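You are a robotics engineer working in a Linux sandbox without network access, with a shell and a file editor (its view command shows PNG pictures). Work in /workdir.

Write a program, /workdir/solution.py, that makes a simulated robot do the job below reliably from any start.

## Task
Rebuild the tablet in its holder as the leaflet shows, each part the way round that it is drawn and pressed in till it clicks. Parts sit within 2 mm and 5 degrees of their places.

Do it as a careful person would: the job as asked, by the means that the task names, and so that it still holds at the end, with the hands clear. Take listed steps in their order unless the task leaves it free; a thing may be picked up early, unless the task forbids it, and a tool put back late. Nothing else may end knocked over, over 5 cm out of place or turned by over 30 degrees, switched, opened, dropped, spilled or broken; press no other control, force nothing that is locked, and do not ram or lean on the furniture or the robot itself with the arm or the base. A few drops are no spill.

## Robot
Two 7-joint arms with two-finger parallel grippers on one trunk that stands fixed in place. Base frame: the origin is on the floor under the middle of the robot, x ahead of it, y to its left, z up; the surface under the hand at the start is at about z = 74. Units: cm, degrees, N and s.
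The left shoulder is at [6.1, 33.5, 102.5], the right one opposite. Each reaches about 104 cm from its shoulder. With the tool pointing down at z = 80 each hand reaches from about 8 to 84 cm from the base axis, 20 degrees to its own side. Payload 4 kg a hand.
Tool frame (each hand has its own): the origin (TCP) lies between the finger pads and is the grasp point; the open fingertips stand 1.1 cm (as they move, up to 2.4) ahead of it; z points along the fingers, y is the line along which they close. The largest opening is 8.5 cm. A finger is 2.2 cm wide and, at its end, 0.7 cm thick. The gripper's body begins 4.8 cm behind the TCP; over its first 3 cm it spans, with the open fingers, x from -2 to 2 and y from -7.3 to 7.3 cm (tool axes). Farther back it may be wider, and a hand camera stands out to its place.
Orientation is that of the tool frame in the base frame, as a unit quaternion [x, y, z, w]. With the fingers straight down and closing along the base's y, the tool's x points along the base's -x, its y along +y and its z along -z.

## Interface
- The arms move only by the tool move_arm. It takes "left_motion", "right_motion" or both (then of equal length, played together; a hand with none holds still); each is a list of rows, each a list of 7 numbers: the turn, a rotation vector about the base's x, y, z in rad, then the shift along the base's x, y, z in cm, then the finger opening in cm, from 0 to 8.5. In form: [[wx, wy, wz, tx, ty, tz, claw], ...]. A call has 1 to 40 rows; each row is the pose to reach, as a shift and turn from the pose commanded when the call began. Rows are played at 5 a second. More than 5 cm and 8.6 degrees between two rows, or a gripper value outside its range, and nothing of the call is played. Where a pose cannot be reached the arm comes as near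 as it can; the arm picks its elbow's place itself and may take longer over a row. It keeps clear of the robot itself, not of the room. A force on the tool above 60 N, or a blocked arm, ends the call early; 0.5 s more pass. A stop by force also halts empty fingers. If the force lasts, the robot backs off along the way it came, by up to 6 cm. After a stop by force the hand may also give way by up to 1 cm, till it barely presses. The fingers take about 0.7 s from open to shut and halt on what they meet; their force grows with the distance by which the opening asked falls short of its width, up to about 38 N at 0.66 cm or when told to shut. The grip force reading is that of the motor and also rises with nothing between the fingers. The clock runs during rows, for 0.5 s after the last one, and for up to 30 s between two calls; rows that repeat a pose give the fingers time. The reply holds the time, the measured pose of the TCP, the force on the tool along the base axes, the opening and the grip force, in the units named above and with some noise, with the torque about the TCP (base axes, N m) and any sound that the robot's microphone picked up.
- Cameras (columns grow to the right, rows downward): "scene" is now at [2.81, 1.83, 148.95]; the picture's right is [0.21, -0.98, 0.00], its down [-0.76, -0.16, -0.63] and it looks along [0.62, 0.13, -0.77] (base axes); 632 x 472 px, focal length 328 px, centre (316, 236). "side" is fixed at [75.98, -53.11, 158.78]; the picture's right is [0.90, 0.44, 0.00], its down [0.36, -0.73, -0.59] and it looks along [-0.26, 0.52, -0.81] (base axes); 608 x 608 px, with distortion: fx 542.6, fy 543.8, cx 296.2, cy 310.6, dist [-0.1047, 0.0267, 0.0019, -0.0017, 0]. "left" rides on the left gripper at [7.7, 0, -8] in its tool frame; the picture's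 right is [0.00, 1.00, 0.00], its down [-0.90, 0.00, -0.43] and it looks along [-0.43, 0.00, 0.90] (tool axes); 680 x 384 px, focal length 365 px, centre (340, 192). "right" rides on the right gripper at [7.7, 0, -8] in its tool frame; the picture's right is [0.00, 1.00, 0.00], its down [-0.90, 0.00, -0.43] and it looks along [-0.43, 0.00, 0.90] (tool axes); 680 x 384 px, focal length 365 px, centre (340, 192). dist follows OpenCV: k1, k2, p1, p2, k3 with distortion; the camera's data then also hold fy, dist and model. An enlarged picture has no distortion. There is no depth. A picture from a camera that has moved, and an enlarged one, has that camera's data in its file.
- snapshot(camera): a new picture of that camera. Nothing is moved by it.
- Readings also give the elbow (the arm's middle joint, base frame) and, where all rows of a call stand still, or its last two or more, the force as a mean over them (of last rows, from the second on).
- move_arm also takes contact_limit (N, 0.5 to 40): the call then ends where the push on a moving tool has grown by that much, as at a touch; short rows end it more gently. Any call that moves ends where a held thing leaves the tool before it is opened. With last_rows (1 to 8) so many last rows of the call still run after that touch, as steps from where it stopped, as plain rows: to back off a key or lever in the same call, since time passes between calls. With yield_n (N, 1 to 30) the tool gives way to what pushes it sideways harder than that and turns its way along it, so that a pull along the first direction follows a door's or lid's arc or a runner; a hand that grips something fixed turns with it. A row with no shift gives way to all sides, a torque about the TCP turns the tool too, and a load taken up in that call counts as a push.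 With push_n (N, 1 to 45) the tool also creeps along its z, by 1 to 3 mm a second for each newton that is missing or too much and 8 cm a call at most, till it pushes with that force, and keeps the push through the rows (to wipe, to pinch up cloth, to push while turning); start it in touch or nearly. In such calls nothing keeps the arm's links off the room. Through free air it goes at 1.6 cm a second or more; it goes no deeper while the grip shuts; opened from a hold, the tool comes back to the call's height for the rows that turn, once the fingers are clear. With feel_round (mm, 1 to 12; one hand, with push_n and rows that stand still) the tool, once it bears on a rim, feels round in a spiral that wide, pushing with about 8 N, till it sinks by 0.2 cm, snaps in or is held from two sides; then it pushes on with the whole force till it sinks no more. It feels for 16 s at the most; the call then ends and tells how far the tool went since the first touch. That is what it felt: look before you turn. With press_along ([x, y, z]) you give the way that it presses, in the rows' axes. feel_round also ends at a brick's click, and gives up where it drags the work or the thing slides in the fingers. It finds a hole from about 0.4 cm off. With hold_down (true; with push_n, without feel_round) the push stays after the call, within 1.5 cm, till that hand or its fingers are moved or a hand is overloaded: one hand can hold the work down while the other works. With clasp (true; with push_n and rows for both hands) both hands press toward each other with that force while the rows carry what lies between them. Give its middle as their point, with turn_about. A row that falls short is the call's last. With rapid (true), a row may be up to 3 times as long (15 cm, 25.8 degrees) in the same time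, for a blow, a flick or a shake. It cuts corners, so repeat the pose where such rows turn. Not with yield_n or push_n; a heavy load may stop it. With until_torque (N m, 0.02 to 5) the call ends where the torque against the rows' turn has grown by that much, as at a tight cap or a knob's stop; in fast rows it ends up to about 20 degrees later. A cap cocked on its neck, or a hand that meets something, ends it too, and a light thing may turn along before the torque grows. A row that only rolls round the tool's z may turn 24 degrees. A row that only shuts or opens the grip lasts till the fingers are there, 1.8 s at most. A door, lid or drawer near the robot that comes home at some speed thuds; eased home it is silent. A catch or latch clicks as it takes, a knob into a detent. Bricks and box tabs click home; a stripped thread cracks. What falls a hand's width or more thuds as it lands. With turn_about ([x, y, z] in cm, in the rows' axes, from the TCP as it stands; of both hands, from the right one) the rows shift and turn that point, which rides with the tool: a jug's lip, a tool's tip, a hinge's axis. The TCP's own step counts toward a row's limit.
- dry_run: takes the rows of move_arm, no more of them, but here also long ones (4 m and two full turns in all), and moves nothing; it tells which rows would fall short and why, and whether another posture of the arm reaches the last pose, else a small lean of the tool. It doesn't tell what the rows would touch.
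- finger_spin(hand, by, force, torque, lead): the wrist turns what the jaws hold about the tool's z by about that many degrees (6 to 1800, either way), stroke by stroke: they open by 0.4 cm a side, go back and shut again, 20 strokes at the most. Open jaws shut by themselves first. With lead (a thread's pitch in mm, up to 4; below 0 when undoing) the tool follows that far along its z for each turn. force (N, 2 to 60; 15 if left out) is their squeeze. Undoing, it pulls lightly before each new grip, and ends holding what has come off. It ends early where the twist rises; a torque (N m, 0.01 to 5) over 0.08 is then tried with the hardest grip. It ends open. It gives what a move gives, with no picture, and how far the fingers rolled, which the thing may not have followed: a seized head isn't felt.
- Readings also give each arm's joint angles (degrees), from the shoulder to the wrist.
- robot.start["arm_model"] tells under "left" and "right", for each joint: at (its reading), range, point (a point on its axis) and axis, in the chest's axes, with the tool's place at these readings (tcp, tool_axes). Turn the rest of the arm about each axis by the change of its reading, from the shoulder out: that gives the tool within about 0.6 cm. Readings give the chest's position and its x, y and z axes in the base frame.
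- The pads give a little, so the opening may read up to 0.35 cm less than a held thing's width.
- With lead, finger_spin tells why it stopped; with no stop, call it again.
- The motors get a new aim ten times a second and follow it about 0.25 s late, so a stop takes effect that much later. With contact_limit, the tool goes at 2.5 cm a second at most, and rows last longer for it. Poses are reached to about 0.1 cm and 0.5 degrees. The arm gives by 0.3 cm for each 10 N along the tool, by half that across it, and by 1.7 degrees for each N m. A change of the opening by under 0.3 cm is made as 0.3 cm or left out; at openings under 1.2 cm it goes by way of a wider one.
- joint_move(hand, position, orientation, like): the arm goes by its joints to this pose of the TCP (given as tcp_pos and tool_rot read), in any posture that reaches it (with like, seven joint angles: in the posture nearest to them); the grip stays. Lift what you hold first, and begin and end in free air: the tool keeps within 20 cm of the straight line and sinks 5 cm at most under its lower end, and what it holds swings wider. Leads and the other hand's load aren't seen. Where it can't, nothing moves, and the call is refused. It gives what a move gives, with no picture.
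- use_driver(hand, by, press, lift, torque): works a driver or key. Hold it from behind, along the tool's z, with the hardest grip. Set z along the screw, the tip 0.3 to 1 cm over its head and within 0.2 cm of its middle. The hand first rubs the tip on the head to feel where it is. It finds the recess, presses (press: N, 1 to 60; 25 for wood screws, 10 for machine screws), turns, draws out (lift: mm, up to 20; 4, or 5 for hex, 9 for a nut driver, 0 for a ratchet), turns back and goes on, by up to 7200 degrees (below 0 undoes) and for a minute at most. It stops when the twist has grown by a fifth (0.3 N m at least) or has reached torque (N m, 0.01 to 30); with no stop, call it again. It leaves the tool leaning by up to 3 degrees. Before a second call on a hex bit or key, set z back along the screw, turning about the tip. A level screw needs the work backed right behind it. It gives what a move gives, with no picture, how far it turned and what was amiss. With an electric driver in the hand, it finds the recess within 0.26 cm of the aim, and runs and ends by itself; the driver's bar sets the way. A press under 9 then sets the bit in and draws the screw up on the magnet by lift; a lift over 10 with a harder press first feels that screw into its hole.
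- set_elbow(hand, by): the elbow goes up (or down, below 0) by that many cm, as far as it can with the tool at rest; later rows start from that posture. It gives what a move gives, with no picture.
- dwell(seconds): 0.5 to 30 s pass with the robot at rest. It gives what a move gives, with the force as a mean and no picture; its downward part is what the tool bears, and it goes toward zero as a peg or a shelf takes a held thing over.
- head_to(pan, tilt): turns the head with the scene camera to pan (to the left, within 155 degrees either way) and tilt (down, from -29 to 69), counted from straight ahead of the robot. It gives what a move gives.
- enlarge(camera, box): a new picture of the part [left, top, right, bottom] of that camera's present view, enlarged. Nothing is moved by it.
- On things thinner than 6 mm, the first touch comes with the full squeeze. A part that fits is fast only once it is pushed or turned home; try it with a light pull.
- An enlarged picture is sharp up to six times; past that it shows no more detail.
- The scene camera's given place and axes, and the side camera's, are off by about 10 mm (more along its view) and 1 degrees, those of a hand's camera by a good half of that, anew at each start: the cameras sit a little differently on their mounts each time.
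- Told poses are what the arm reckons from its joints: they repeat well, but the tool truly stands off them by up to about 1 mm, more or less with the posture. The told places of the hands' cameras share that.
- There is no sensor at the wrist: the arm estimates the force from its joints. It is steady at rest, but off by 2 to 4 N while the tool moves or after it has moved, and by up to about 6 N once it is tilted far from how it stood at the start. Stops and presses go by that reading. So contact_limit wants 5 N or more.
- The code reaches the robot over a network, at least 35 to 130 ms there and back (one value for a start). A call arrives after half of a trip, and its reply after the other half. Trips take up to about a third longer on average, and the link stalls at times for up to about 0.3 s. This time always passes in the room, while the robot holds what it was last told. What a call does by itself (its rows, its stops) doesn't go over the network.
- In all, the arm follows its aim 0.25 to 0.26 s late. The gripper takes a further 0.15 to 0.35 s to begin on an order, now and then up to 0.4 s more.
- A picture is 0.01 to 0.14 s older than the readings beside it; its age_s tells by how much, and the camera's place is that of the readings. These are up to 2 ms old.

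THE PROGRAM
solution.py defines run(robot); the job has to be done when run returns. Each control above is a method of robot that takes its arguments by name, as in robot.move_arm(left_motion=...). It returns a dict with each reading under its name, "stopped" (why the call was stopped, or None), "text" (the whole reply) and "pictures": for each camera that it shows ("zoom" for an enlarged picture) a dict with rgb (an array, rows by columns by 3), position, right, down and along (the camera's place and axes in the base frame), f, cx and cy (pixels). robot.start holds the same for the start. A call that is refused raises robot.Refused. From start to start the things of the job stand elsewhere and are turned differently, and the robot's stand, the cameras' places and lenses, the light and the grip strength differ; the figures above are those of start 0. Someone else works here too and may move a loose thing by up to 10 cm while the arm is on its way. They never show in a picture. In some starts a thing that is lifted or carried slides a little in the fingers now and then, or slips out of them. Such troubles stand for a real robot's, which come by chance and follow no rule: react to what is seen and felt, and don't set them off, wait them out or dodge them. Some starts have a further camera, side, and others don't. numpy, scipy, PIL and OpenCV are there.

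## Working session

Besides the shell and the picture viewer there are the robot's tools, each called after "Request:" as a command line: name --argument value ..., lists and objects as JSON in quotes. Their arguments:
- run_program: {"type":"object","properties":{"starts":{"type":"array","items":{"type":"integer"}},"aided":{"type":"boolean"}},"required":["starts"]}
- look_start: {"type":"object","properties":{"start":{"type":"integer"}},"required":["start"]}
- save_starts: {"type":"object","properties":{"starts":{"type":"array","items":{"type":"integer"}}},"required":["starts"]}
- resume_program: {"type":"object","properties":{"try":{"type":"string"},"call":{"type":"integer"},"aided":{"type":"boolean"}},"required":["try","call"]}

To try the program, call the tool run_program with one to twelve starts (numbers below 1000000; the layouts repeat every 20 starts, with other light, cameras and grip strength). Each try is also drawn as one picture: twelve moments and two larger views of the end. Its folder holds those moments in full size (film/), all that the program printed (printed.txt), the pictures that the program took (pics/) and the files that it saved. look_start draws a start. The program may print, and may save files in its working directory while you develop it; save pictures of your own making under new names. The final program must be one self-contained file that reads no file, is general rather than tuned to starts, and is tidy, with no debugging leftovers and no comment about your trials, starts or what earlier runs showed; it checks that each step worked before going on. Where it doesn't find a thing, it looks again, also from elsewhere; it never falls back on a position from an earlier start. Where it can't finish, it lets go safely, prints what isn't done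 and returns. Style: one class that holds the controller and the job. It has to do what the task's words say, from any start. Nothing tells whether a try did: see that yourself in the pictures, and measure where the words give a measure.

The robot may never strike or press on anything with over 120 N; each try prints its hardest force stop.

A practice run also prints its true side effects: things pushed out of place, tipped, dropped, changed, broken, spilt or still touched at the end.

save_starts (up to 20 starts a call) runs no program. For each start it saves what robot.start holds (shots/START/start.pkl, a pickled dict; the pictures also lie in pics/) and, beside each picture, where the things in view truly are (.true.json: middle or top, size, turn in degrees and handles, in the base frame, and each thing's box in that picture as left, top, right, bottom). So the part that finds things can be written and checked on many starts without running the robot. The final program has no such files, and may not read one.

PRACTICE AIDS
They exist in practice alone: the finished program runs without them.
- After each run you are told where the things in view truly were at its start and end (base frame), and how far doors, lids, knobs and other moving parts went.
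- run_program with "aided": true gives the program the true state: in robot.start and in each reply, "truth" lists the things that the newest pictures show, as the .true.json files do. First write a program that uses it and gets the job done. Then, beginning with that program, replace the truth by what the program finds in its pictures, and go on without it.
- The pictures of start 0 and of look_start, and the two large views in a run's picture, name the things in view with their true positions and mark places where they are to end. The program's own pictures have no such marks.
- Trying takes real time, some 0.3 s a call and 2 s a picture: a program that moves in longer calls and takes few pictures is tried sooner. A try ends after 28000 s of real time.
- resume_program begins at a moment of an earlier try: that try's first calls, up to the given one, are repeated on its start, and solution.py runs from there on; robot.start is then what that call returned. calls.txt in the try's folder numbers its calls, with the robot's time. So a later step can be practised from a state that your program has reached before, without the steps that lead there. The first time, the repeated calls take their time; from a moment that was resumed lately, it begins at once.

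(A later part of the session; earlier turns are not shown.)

```bash
cd /workdir && wc -l src/*.py dev/*.py && ls
```

```text
    81 src/a_models.py
   288 src/b_vision.py
    99 src/b_zparts.py
   933 src/c_job.py
    39 dev/ba.py
    55 dev/base.py
     7 dev/build.py
   129 dev/debug.py
    18 dev/drops.py
     7 dev/ed.py
    21 dev/lib.py
    15 dev/m.py
    14 dev/meas.py
    92 dev/mock.py
    20 dev/p1.py
    10 dev/p_cover.py
    24 dev/p_drop.py
    15 dev/p_flip.py
    27 dev/recs.py
    13 dev/sheet.py
    10 dev/show.py
    16 dev/sum.py
    31 dev/t1.py
     9 dev/t2.py
    15 dev/t3.py
    11 dev/t4.py
     4 dev/t5.py
    16 dev/t6.py
     8 dev/t7.py
    32 dev/t8.py
    16 dev/t8n.py
    23 dev/t8r.py
    16 dev/top.py
    15 dev/top2.py
     4 dev/tr.py
    42 dev/v.py
    26 dev/views.py
    19 dev/why.py
  2220 total
dev
pics
runs
shots
solution.py
src
start0
```

```bash
cd /workdir && cat src/a_models.py && cat src/b_zparts.py
```

```text
"""Rebuilds a tablet in its holder with two arms that are guided by their hand cameras.

Lengths are in cm, angles in degrees and poses are 4x4 matrices. A thing's own frame has
u to the right and v up as the leaflet draws it, and its origin under its middle.
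"""
import itertools
from contextlib import suppress
from types import SimpleNamespace as Record

import cv2
import numpy as np
from scipy.optimize import least_squares
from scipy.spatial.transform import Rotation


# ---------------------------------------------------------------- poses

def shift(x=0.0, y=0.0, z=0.0):
    pose = np.eye(4)
    pose[:3, 3] = x, y, z
    return pose


def turn(x=0.0, y=0.0, z=0.0):
    pose = np.eye(4)
    pose[:3, :3] = Rotation.from_rotvec([x, y, z], degrees=True).as_matrix()
    return pose


def from_vector(vector):
    return shift(*vector[:3]) @ turn(*vector[3:])


def to_vector(pose):
    return np.r_[pose[:3, 3], Rotation.from_matrix(pose[:3, :3]).as_rotvec(degrees=True)]


def carry_points(pose, points):
    return np.asarray(points, float) @ pose[:3, :3].T + pose[:3, 3]


def yaw_of(pose):
    return np.degrees(np.arctan2(pose[1, 0], pose[0, 0]))


def tilt_of(pose):
    return np.degrees(np.arccos(np.clip(pose[2, 2], -1, 1)))


def levelled(pose, height=None):
    return shift(*pose[:2, 3], pose[2, 3] if height is None else height) @ turn(z=yaw_of(pose))


inverse, norm = np.linalg.inv, np.linalg.norm


# ---------------------------------------------------------------- what the things look like

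SILVER, GREY, DARK, BLACK = (195, 197, 200), (130, 131, 136), (65, 65, 68), (25, 25, 28)
GOLD, ORANGE, RED, CREAM = (215, 175, 75), (205, 125, 45), (195, 55, 50), (225, 220, 205)
BLUE, NAVY, GREEN, TEAL = (55, 88, 170), (40, 48, 85), (50, 122, 75), (65, 135, 115)


def box(u, v, width, depth, top, colour, corner=0.0, foot=None):
    """A rounded rectangle at the height `top`; with `foot` it has sides that reach down to there."""
    return Record(middle=np.array([u, v]), half=np.array([width, depth]) / 2, top=top,
                  colour=colour, corner=corner, foot=foot)


def disc(u, v, radius, top, colour, foot=None):
    return box(u, v, 2 * radius, 2 * radius, top, colour, radius, foot)


def shield_shapes(width):
    holes = [disc(u * (width / 2 - 0.4), v, 0.06, 0.4, DARK) for u in (-1, 1) for v in (-0.6, 0.6)]
    return [box(0, 0, width, 2.0, 0.4, SILVER, 0.08, 0)] + holes


def camera_shapes(width, body, top, colour):
    return [box(0, 0, width, width, body, colour, 0.1, 0), disc(0, 0, 0.42 * width, top, DARK),
            disc(0, 0, 0.26 * width, top, NAVY), disc(0, 0, 0.105 * width, top, BLACK)]


# ---------------------------------------------------------------- the tablet and its parts

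def part(name, shapes, span=360, across="uv", low=-0.05, clear=0.3, presses=((0, 0),), spread=0.0,
         foot=0.0, likeness=0.72):
    """A kind of part, and how it is handled.

    span: the turn after which it looks the same; across: the axes along which the jaws may close;
    low: the fingertips' height over its foot when they hold it; clear: their height over its base when
    they let go; presses: where to press it in; spread: the opening for drawing it along by its top;
    likeness: the least match of its edges that counts as finding it.
    """
    return Record(name=name, shapes=shapes, edges=edges_of(shapes), span=span, across=across, low=low,
                  clear=clear, presses=presses, spread=spread, foot=foot, likeness=likeness,
                  half=shapes[0].half, height=max(shape.top for shape in shapes))


def lies_of(thing):
    """The ways in which a part can lie, each as a kind of its own: face up, face down, and on an edge."""
    body, (width, depth), height = thing.shapes[0], 2 * thing.half, thing.height
    back = box(0, 0, width, depth, height, body.colour, body.corner, height - body.top)
    edges = [box(0, 0, length, body.top, tall, body.colour, 0, 0) for length, tall in {(width, depth), (depth, width)}
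             if body.top > 0.15 * tall and length < 8]
    return [thing, part(thing.name, [back], min(thing.span, 180), "vu" if depth < width else "uv"),
            *[part(thing.name, [edge], 180, "u") for edge in edges]]


def block_round(thing, pose):
    """The upright block that a tilted part fills, with some room below it, and that block's pose."""
    corners = carry_points(inverse(levelled(pose)) @ pose, corners_of(thing, 0))
    low, high = corners.min(0) - (0, 0, 0.3), corners.max(0)
    width, depth, height = high - low
    block = part(thing.name, [box(0, 0, width, depth, (height + thing.height + 0.3) / 2, GREY)])
    return block, levelled(pose) @ shift(*(low + high)[:2] / 2, low[2])


BOARD = part("main board", [
    box(0, 0, 11.2, 2.6, 0.12, GREEN, 0.1), box(4.3, 0, 0.8, 1.6, 0.35, CREAM),
    box(-2.6, 0, 3.03, 1.63, 0.4, GOLD), box(-2.6, 0, 2.7, 1.3, 0.41, DARK),
    box(1.4, 0, 1.83, 1.63, 0.4, GOLD), box(1.4, 0, 1.5, 1.3, 0.41, DARK)],
    across="v", low=-0.3, clear=0.42, presses=((-0.4, 0), (-2.6, 0), (1.4, 0)), spread=3.3)
WIDE_SHIELD = part("wide shield", shield_shapes(3.4), 180, clear=0.36)
SMALL_SHIELD = part("small shield", shield_shapes(2.2), 180, "v", clear=0.36)
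LARGE_CAMERA = part("large camera", camera_shapes(1.4, 0.48, 0.6, SILVER), 90, "u", 0.02)
SMALL_CAMERA = part("small camera", camera_shapes(1.0, 0.4, 0.5, GOLD), 90, "u")
MOTOR = part("vibration motor", [disc(0, 0, 0.6, 0.4, SILVER, 0), disc(0, 0, 0.42, 0.4, RED)], 1)
READER = part("card reader", [
    box(0, 0, 2.23, 1.43, 0.28, CREAM, 0.1, 0), box(0, 0, 2.02, 1.22, 0.38, SILVER),
    *[box(u, v, 0.5, 0.14, 0.4, DARK) for u in (-0.5, 0.5) for v in (-0.26, 0.26)]], 180, "v", -0.17)
ANTENNA = part("antenna", [
    box(0, 0, 2.4, 0.9, 0.4, ORANGE, 0.1, 0), *[box(0.3 * k, 0, 0.13, 0.66, 0.4, GOLD) for k in range(-3, 4)]],
    180, "v")
CHARGER = part("charging board", [
    box(0, 0, 2.4, 2.0, 0.12, BLUE, 0.1), box(-0.6, 0, 0.7, 1.9, 0.46, DARK),
    box(0.73, 0, 0.84, 0.84, 0.42, SILVER, 0.1)], across="v", low=-0.25)
SOCKET = part("headphone socket", [
    box(0, 0, 1.6, 1.2, 0.55, BLUE, 0.1, 0), box(0.52, 0, 0.48, 1.08, 0.55, SILVER),
    *[box(u, 0, 0.16, 0.28, 0.55, GOLD) for u in (-0.6, -0.3, 0)]], low=0.08, clear=0.44)
SPEAKER = part("loudspeaker", [
    box(0, 0, 2.2, 3.0, 0.6, DARK, 0.25, 0), box(0, 0, 1.8, 2.6, 0.6, GREY, 0.25)], 180, "u", 0.12, 0.44)
BATTERY = part("battery", [
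    box(0, 0, 5.42, 7.42, 0.46, DARK, 0.1, 0.04), box(0, 3.22, 5.26, 0.82, 0.5, GOLD),
    box(0, -2.52, 3.0, 1.22, 0.5, SILVER)],
    across="u", low=0.0, clear=0.54, presses=((0, 0), (0, 2), (0, -2)), spread=3.3)
PLATE = part("white plate", [
    box(0, 0, 9.0, 2.6, 0.4, CREAM, 0.3, 0), *[box(0.4 * k, 0, 0.12, 1.8, 0.4, GREY) for k in range(-3, 4)]],
    180, "v", clear=0.25, presses=((0, 0), (-3, 0), (3, 0)), spread=6.0)
WINDOW = part("camera window", [
    box(0, 0, 2.0, 2.0, 0.4, SILVER, 0.4, 0), disc(0, 0, 0.7, 0.4, BLACK)], 90, clear=0.25)
COVER = part("back cover", [  # its origin lies on its upper face
    box(0, 0, 20.36, 12.56, -0.05, TEAL, 0.9), disc(-8, 4.4, 0.6, 0, DARK), box(0, -2.2, 8.8, 2.4, 0, (55, 105, 92))],
    presses=((0, 0.6), (-5, 1), (5, 1)), spread=8.5, foot=-0.65, likeness=0.55)
for ribbed in (ANTENNA, PLATE):  # evenly spaced ribs would also match one rib further on
    ribbed.edges = edges_of([*ribbed.shapes[:2], ribbed.shapes[-1]])
THICKNESS, NEAR_EDGE, FAR_EDGE = 0.65, np.array([0, -6.1, -0.65]), np.array([0, 6.28, -0.5])

POCKETS = [(BOARD, -0.8, 4.2), (LARGE_CAMERA, -8, 4.4), (SMALL_CAMERA, 6, 4.5), (MOTOR, -8, -0.5),
           (READER, -8, 1.9), (ANTENNA, 8, -0.9), (CHARGER, 8.2, 1.6), (SOCKET, 8.4, 4.5),
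           (SPEAKER, -8, -3.8), (SPEAKER, 8, -3.8), (BATTERY, -3.1, -1.5), (BATTERY, 3.1, -1.5)]
FLOOR = box(0, 0, 19.8, 12.0, 0, (150, 152, 152), 0.6)
TRACES = [box(u, -0.7, 0.25, 6.0, 0, ORANGE) for u in (-6.4, 6.4)]
MARKS = [box(u, v, 0.53, 0.28, 0, GOLD) for _, u, v in POCKETS]
SCREWS = [disc(u, v, 0.15, 0.02, (230, 230, 230))
          for u, v in ((-6.6, 1), (-9.3, 0.4), (-6.6, -5.2), (0, -5.6), (6.6, -5.2), (6.4, 3), (9.4, 3.3))]
TABLET = part("tablet", [
    box(0, 0, 21.2, 13.4, 0, ORANGE), box(0, 0, 20.4, 12.6, 0.37, DARK, 0.9), FLOOR, *TRACES,
    *[box(u, v, *(2 * p.half + rim), 0, colour) for p, u, v in POCKETS for rim, colour in ((0.3, DARK), (0, GREY))],
    *MARKS])
TABLET.edges = edges_of([FLOOR, *TRACES, *MARKS, *SCREWS])[len(edges_of([FLOOR])):]
TABLET.edges = TABLET.edges[(abs(abs(TABLET.edges[:, 0]) - 6.4) > 0.1) | (abs(TABLET.edges[:, 4]) < 0.99)]

# The leaflet's steps: a part, what it goes into, and its place there.
STEPS = [(thing, TABLET, shift(u, v)) for thing, u, v in POCKETS]
STEPS[1:1] = [(WIDE_SHIELD, BOARD, shift(-2.6, 0, 0.12)), (SMALL_SHIELD, BOARD, shift(1.4, 0, 0.12))]
STEPS += [(COVER, TABLET, shift(z=0.87)), (PLATE, COVER, shift(0, -2.2)), (WINDOW, COVER, shift(-8, 4.4))]

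STAND, PEDESTAL, MAT, TABLE = 1.3, -0.45, -1.37, -1.95  # where loose parts lie, from the tablet's floor
DETENT = 0.1                                # a part lies this high in its place until it is pressed in
```

```bash
cd /workdir && cat src/b_vision.py
```

```text
# ---------------------------------------------------------------- pictures

def outline(shape, spacing):
    """Points along a shape's edge and their outward normals."""
    points, normals = [], []
    inner = shape.half - shape.corner
    for quarter, sign in enumerate(np.array([(1, 1), (-1, 1), (-1, -1), (1, -1)])):
        axis = quarter % 2
        count = int(round(2 * inner[1 - axis] / spacing))
        normal = np.eye(2)[axis] * sign
        for k in range(count):
            along = inner[1 - axis] * ((2 * k + 1) / count - 1)
            points.append(normal * shape.half + np.eye(2)[1 - axis] * along)
            normals.append(normal)
        count = int(np.ceil(1.5 * shape.corner / spacing))
        for k in range(count):
            angle = np.pi / 2 * (quarter + (k + 0.5) / count)
            normals.append(np.array([np.cos(angle), np.sin(angle)]))
            points.append(inner * sign + shape.corner * normals[-1])
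    return shape.middle + np.reshape(points, (-1, 2)), np.reshape(normals, (-1, 2))


def outside(shape, points):
    """How far points lie outside a shape."""
    beyond = abs(points - shape.middle) - shape.half + shape.corner
    return norm(np.maximum(beyond, 0), axis=-1) + np.minimum(beyond.max(-1), 0) - shape.corner


def edges_of(shapes):
    """Rows of point, normal, whether the edge is a side's foot, and the step in colour across it."""
    rows = []
    for index, shape in enumerate(shapes):
        under = [other for other in shapes[:index] if outside(other, shape.middle) < 0]
        step = np.log(np.add(under[-1].colour, 25) / np.add(shape.colour, 25)) if under else np.zeros(3)
        points, normals = outline(shape, 0.04 + 0.08 * np.sqrt(shape.half.sum()))
        bevel = 0.0 if shape.foot is None else 0.022
        rows += [[*(p - bevel * n), shape.top, *n, 0, 0, *step] for p, n in zip(points, normals)]
        if bevel:
            rows += [[*p, shape.foot + bevel, *n, 0, 1, *step] for p, n in zip(points, normals)]
    return np.array(rows)


def project(view, points):
    local = (np.asarray(points, float) - view.pose[:3, 3]) @ view.pose[:3, :3]
    return view.centre + view.f * local[..., :2] / np.maximum(local[..., 2:], 0.1)


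def corners_of(thing, margin):
    return [(*(thing.half + margin) * (u, v), z) for u in (-1, 1) for v in (-1, 1) for z in (thing.foot, thing.height)]


def hide(view, pose, points):
    """Marks the part of a picture that a body covers."""
    cv2.fillConvexPoly(view.clear, cv2.convexHull(project(view, carry_points(pose, points)).astype(np.int32)), 0)


def sample(image, pixels):
    pixels = (np.clip(pixels, -9, 9999) - 0.5).astype(np.float32)
    return cv2.remap(image, pixels[..., 0], pixels[..., 1], cv2.INTER_LINEAR)


def softened(view, place, size):
    """The picture, blurred by about `size` cm as seen at a place."""
    return cv2.GaussianBlur(view.rgb, (0, 0), max(0.5, size * view.f / norm(place - view.pose[:3, 3])))


def edge_profiles(views, edges, pose, reach):
    """For each edge point in sight: the contrast along a line across it, and how the pose moves it."""
    contrasts, slopes = [np.zeros((0, 41))], [np.zeros((0, 6))]
    for view in views:
        rays = edges[:, :3] - carry_points(inverse(pose), view.pose[:3, 3])
        facing = -np.sum(rays * edges[:, 3:6], 1) / norm(rays, axis=1)
        clear = sample(view.clear, project(view, carry_points(pose, edges[:, :3]))[None])[0] > 0.99
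        keep = clear & ((edges[:, 6] == 0) | (facing > 0.2))
        if not keep.any():
            continue
        points, normals, rays = edges[keep, :3], edges[keep, 3:6], rays[keep]
        lines = points[:, None] + normals[:, None] * (np.arange(-21, 22) * reach / 20)[:, None]
        blur = max(0.02, reach / 18)
        colours = sample(softened(view, pose[:3, 3], blur), project(view, carry_points(pose, lines)))
        steps = (colours[:, 2:] - colours[:, :-2]) / (colours.mean(axis=1, keepdims=True) + 25)
        contrast = norm(steps, axis=2) * max(blur, 0.8 * norm(rays, axis=1).mean() / view.f) / (reach / 10)
        wanted = edges[keep, None, 7:]
        alike = (np.sum(steps * wanted, 2) + 1e-9) / (norm(steps, axis=2) * norm(wanted, axis=2) + 1e-9)
        contrast *= np.clip(1.3 * alike, 0.15, 1)
        seen = normals - np.outer(np.sum(normals * rays, 1) / rays[:, 2], [0, 0, 1])
        contrasts.append(contrast)
        slopes.append(np.c_[seen, np.radians(np.cross(points, seen))])
    return np.vstack(contrasts), np.vstack(slopes)


def guesses(views, edges, pose, reach, angle):
    """The few shifts and turns of a pose, in its own plane, that put its edges on the most contrast."""
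    contrast, slopes = edge_profiles(views, edges, pose, reach)
    if len(contrast) < 12:
        return []
    angle = min(angle, 0.7 * reach / max(abs(slopes[:, 5]).max(), 1e-3))
    shifts = np.linspace(-0.8, 0.8, 25) * reach
    grid = np.array(list(itertools.product(shifts, shifts, np.linspace(-angle, angle, 13))))
    index = np.rint(grid @ slopes[:, [0, 1, 5]].T * 20 / reach).astype(int) + 21
    strength = np.pad(contrast / (contrast + 0.06), ((0, 0), (1, 1)), mode="mean")
    votes, best = strength[np.arange(len(strength)), np.clip(index, 0, 42)].sum(1), []
    enough = 0.8 * votes.max()
    while len(best) < 4 and votes.max() >= enough > 0:
        u, v, yaw = grid[votes.argmax()]
        best.append(pose @ shift(u, v) @ turn(z=yaw))
        votes[np.hypot(grid[:, 0] - u, grid[:, 1] - v) < max(0.1, 0.2 * reach)] = 0
    return best


def refine(views, edges, pose, reach, expected, spread):
    """Pulls a pose onto the nearest edges. Gives it with the share of edge points that then match."""
    spread = np.maximum(spread, 1e-4)
    for span in [reach / 3 ** k for k in range(1, 4) if reach / 3 ** k > 0.15] + [0.12, 0.1]:
        contrast, slopes = edge_profiles(views, edges, pose, span)
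        if len(contrast) < 12:
            return pose, 0.0
        offsets, rows, step = np.linspace(-span, span, 41), np.arange(len(contrast)), np.zeros(6)
        peaks = contrast[:, 1:-1] * (contrast[:, 1:-1] >= contrast[:, :-2]) * (contrast[:, 1:-1] > contrast[:, 2:])
        moved = to_vector(inverse(expected) @ pose)
        for width in np.array([0.4, 0.35, 0.3, 0.3, 0.3]) * span:
            near = np.exp(-0.5 * ((offsets[1:-1] - (slopes @ step)[:, None]) / (1.2 * width)) ** 2)
            best = (peaks * near).argmax(1) + 1
            before, peak, after = (contrast[rows, best + k] for k in (-1, 0, 1))
            between = np.clip((after - before) / (4 * peak - 2 * before - 2 * after + 1e-9), -1, 1)
            found = offsets[best] + between * span / 20
            weight = peak / (peak + 0.06) / (1 + ((found - slopes @ step) / width) ** 2) / (0.5 * span) ** 2
            step = np.linalg.solve(slopes.T * weight @ slopes + np.diag(spread ** -2.0),
                                   slopes.T * weight @ found - moved / spread ** 2)
        pose = pose @ from_vector(step)
    return pose, np.mean((abs(found - slopes @ step) < 0.04) * np.minimum(peak / 0.05, 1))


def best_of(fits):
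    return max(fits, key=lambda entry: entry[1])


def fit(views, edges, pose, reach, spread):
    """The pose within `reach` that lays a thing's edges on those in the pictures, and how well (0 to 1).

    `spread` says how uncertain each of the pose's six values is.
    """
    fits = [refine(views, edges, guess, reach, pose, spread)
            for guess in guesses(views, edges, pose, reach, 3 * spread[5])]
    return best_of(fits or [(pose, 0.0)])


def at_height(view, pose, height):
    """The pose slid along its line of sight to another height."""
    ray = pose[:3, 3] - view.pose[:3, 3]
    return shift(*ray * (height - pose[2, 3]) / ray[2]) @ pose


def locate(views, thing, guess, heights):
    """The pose and match of a thing, perhaps tilted, at any of some heights, from a guess in the first picture."""
    first, edges, top = views[0], thing.edges, shift(z=thing.shapes[0].top)

    def at(pose, height):
        return at_height(first, pose @ top, height + top[2, 3]) @ inverse(top)

    guess = best_of(fit([first], edges, at(guess, height), 0.4, [1, 1, 0, 0, 0, 4]) for height in heights[1::3])[0]
    starts = [at(guess, height) for height in heights]
    level, match = best_of(refine(views, edges, start, 0.9, start, [1, 1, 1, 0, 0, 4]) for start in starts)
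    tilts = [(u, v) for u in (-22, 0, 22) for v in (-22, 0, 22) if match < 0.9]
    return best_of([(level, match + 0.08)] + [
        fit(views, edges, level @ top @ turn(*tilt) @ inverse(top), 0.5, [1, 1, 1, 12, 12, 5]) for tilt in tilts])


def markings(views, thing, pose):
    """How well the markings on a part's face match at a pose (0 to 1)."""
    return refine(views, thing.edges[len(edges_of(thing.shapes[:1])):], pose, 0.1, pose, np.zeros(6))[1]


def stands_out(view, thing, pose):
    """Whether a face of a thing's plain colour lies at a pose and differs from what is on all four sides of it."""
    def colour(middle, half):
        points = carry_points(pose @ shift(*middle, thing.height), floor_grid(half, 20))
        return np.log(sample(view.rgb, project(view, points)).mean((0, 1)) + 25)

    inside = colour((0, 0), 0.6 * thing.half)
    steps = [abs(colour(way * (thing.half + 0.12), 0.6 * thing.half * abs(way[::-1])) - inside).max()
             for way in np.array([(1, 0), (0, 1), (-1, 0), (0, -1)])]
    return min(steps) > 0.2 and np.ptp(inside - np.log(np.add(thing.shapes[0].colour, 25))) < 0.55


def clutter(view, pose, half):
    """The share of a level rectangle in which a picture shows edges, as of mats, stands and rims."""
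    light = np.log(softened(view, pose[:3, 3], 0.08) + 25)
    edges = np.float32(cv2.morphologyEx(light, cv2.MORPH_GRADIENT, np.ones((3, 3))).max(2) > 0.1) * view.clear
    return sample(edges, project(view, carry_points(pose, floor_grid(half, 6)))).mean()


def features(image):
    """Edge directions regardless of sign, and colour regardless of brightness."""
    light = np.log(cv2.GaussianBlur(image, (0, 0), 0.6) + 25)
    gx, gy = (cv2.Sobel(light, cv2.CV_32F, *order, scale=1 / 8) for order in ((1, 0), (0, 1)))
    square = np.sum(gx * gx + gy * gy, 2)
    direction = np.dstack([np.sum(gx * gx - gy * gy, 2), np.sum(2 * gx * gy, 2)]) / (square + 0.01)[..., None]
    colour = np.dstack([light[..., 0] - light[..., 1], light[..., 2] - light[..., :2].mean(2)])
    return cv2.GaussianBlur(direction, (0, 0), 0.8), colour


def floor_grid(half, scale):
    u, v = (np.arange(-round(h * scale), round(h * scale) + 1) / scale for h in half)
    return np.dstack([*np.meshgrid(u, v), np.zeros((len(v), len(u)))])


def drawing(shapes, scale):
    """A thing's picture from above, and the mask of its footprint."""
    grid = floor_grid(shapes[0].half + 4 / scale, scale)[..., :2]
    image, covers = np.full((*grid.shape[:2], 3), GREY, np.float32), []
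    for shape in shapes:
        covers.append(outside(shape, grid) * scale)
        image += (np.clip(0.5 - covers[-1], 0, 1)[..., None] * (shape.colour - image)).astype(np.float32)
    return image, (covers[0] < 2).astype(np.float32), (covers[0] < -1).astype(np.float32)


def search(views, shapes, middle, radius, span=360):
    """The likeliest level poses of a thing within `radius` of `middle`, as (score, pose), best first."""
    size, top = norm(shapes[0].half), shapes[0].top
    scale = min(14.0, 26 / size ** 0.7)
    image, footprint, body = drawing(shapes, scale)
    direction, colour = features(image)
    direction, colour = direction * footprint[..., None], colour * body[..., None]
    grid = floor_grid([radius + size] * 2, scale) + [0, 0, top]
    images = [softened(view, middle, 0.35 / scale) for view in views]

    def match(picture, pattern):
        return cv2.matchTemplate(picture, np.ascontiguousarray(pattern), cv2.TM_CCORR)

    found = []
    for yaw in np.arange(0, min(span, 90), 10 if size < 2.5 else 5):
        frame = shift(*middle) @ turn(z=yaw)
        above, clear = np.zeros(grid.shape, np.float32), np.zeros(grid.shape[:2], np.float32)
        for view, rgb in zip(views, images):
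            pixels = project(view, carry_points(frame, grid))
            fresh = (sample(view.clear, pixels) > 0.99) & (clear == 0)
            above[fresh], clear[fresh] = sample(rgb, pixels)[fresh], 1
        seen_direction, seen_colour = features(above)
        seen_direction *= cv2.erode(clear, np.ones((7, 7)))[..., None]
        for quarter in range(max(1, span // 90)):
            lines, tint, wide, inner = (np.rot90(a, -quarter) for a in (direction, colour, footprint, body))
            energy = match(np.sum(seen_direction ** 2, 2), wide) + 0.1 * np.sum(lines ** 2)
            score = match(seen_direction, lines * (-1) ** quarter) / np.sqrt(energy * np.sum(lines ** 2))
            unlike = match(np.sum(seen_colour ** 2, 2), inner) - 2 * match(seen_colour, tint) + np.sum(tint ** 2)
            score -= 0.8 * np.sqrt(np.maximum(unlike, 0) / inner.sum()) / (1 + norm(tint) / np.sqrt(inner.sum()))
            for _ in range(4):
                _, value, _, spot = cv2.minMaxLoc(score)
                place = (np.array(spot) - (np.array(score.shape[::-1]) - 1) / 2) / scale
                found.append((value, frame @ shift(*place) @ turn(z=90 * quarter)))
                cv2.circle(score, spot, int(shapes[0].half.min() * scale) + 1, -9, -1)
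    best = []
    for value, pose in sorted(found, key=lambda entry: -entry[0]):
        if all(norm(pose[:2, 3] - other[:2, 3]) > shapes[0].half.min() for _, other in best):
            best.append((value, pose))
    return best[:6]


def changes(before, after, height):
    """The patches, on a level at that height, in which two pictures from about one place differ.

    Also marks them in the later picture.
    """
    rows, columns = after.clear.shape
    pixels = np.dstack(np.meshgrid(np.arange(2 * columns), np.arange(2 * rows))) / 2 + 0.25
    rays = np.dstack([(pixels - after.centre) / after.f, np.ones(pixels.shape[:2])]) @ after.pose[:3, :3].T
    places = after.pose[:3, 3] + rays * (height - after.pose[2, 3]) / np.minimum(rays[..., 2:], -0.2)
    old, new = (np.log(sample(cv2.GaussianBlur(view.rgb, (0, 0), 1.2), project(view, places)) + 25)
                for view in (before, after))
    clear = sample(before.clear, project(before, places)) * sample(after.clear, pixels) > 0.99
    white = np.log(240 + 25)
    fair = clear & (np.maximum(old, new).max(2) < white)
    for channel in range(3):
        exposure = np.polyfit(*(np.float64(image[fair, channel][::7]) for image in (old, new)), 2)
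        ceiling = min(white, np.polyval(exposure, white))
        old[..., channel] = np.minimum(np.polyval(exposure, old[..., channel]), ceiling)
        new[..., channel] = np.minimum(new[..., channel], ceiling)
    cell = (after.pose[2, 3] - height) / after.f / 2
    flicker = 0.25 * cv2.morphologyEx(old, cv2.MORPH_GRADIENT, np.ones((9, 9))).max(2)  # of thin lines and edges
    excess = abs(new - old).max(2) - flicker
    changed = cv2.morphologyEx(np.uint8(clear & (excess > 0.06)), cv2.MORPH_OPEN, np.ones((5, 5)))
    after.changed = np.float32(cv2.dilate(changed, np.ones((3, 3))))[::2, ::2]
    count, labels = cv2.connectedComponents(cv2.dilate(changed, np.ones((13, 13))))
    patches = [places[(labels == label) & (changed > 0)] for label in range(1, count)]
    return [Record(area=len(points) * cell ** 2, place=(points.min(0) + points.max(0)) / 2,
                   radius=np.ptp(points, axis=0).max() / 2) for points in patches]
```

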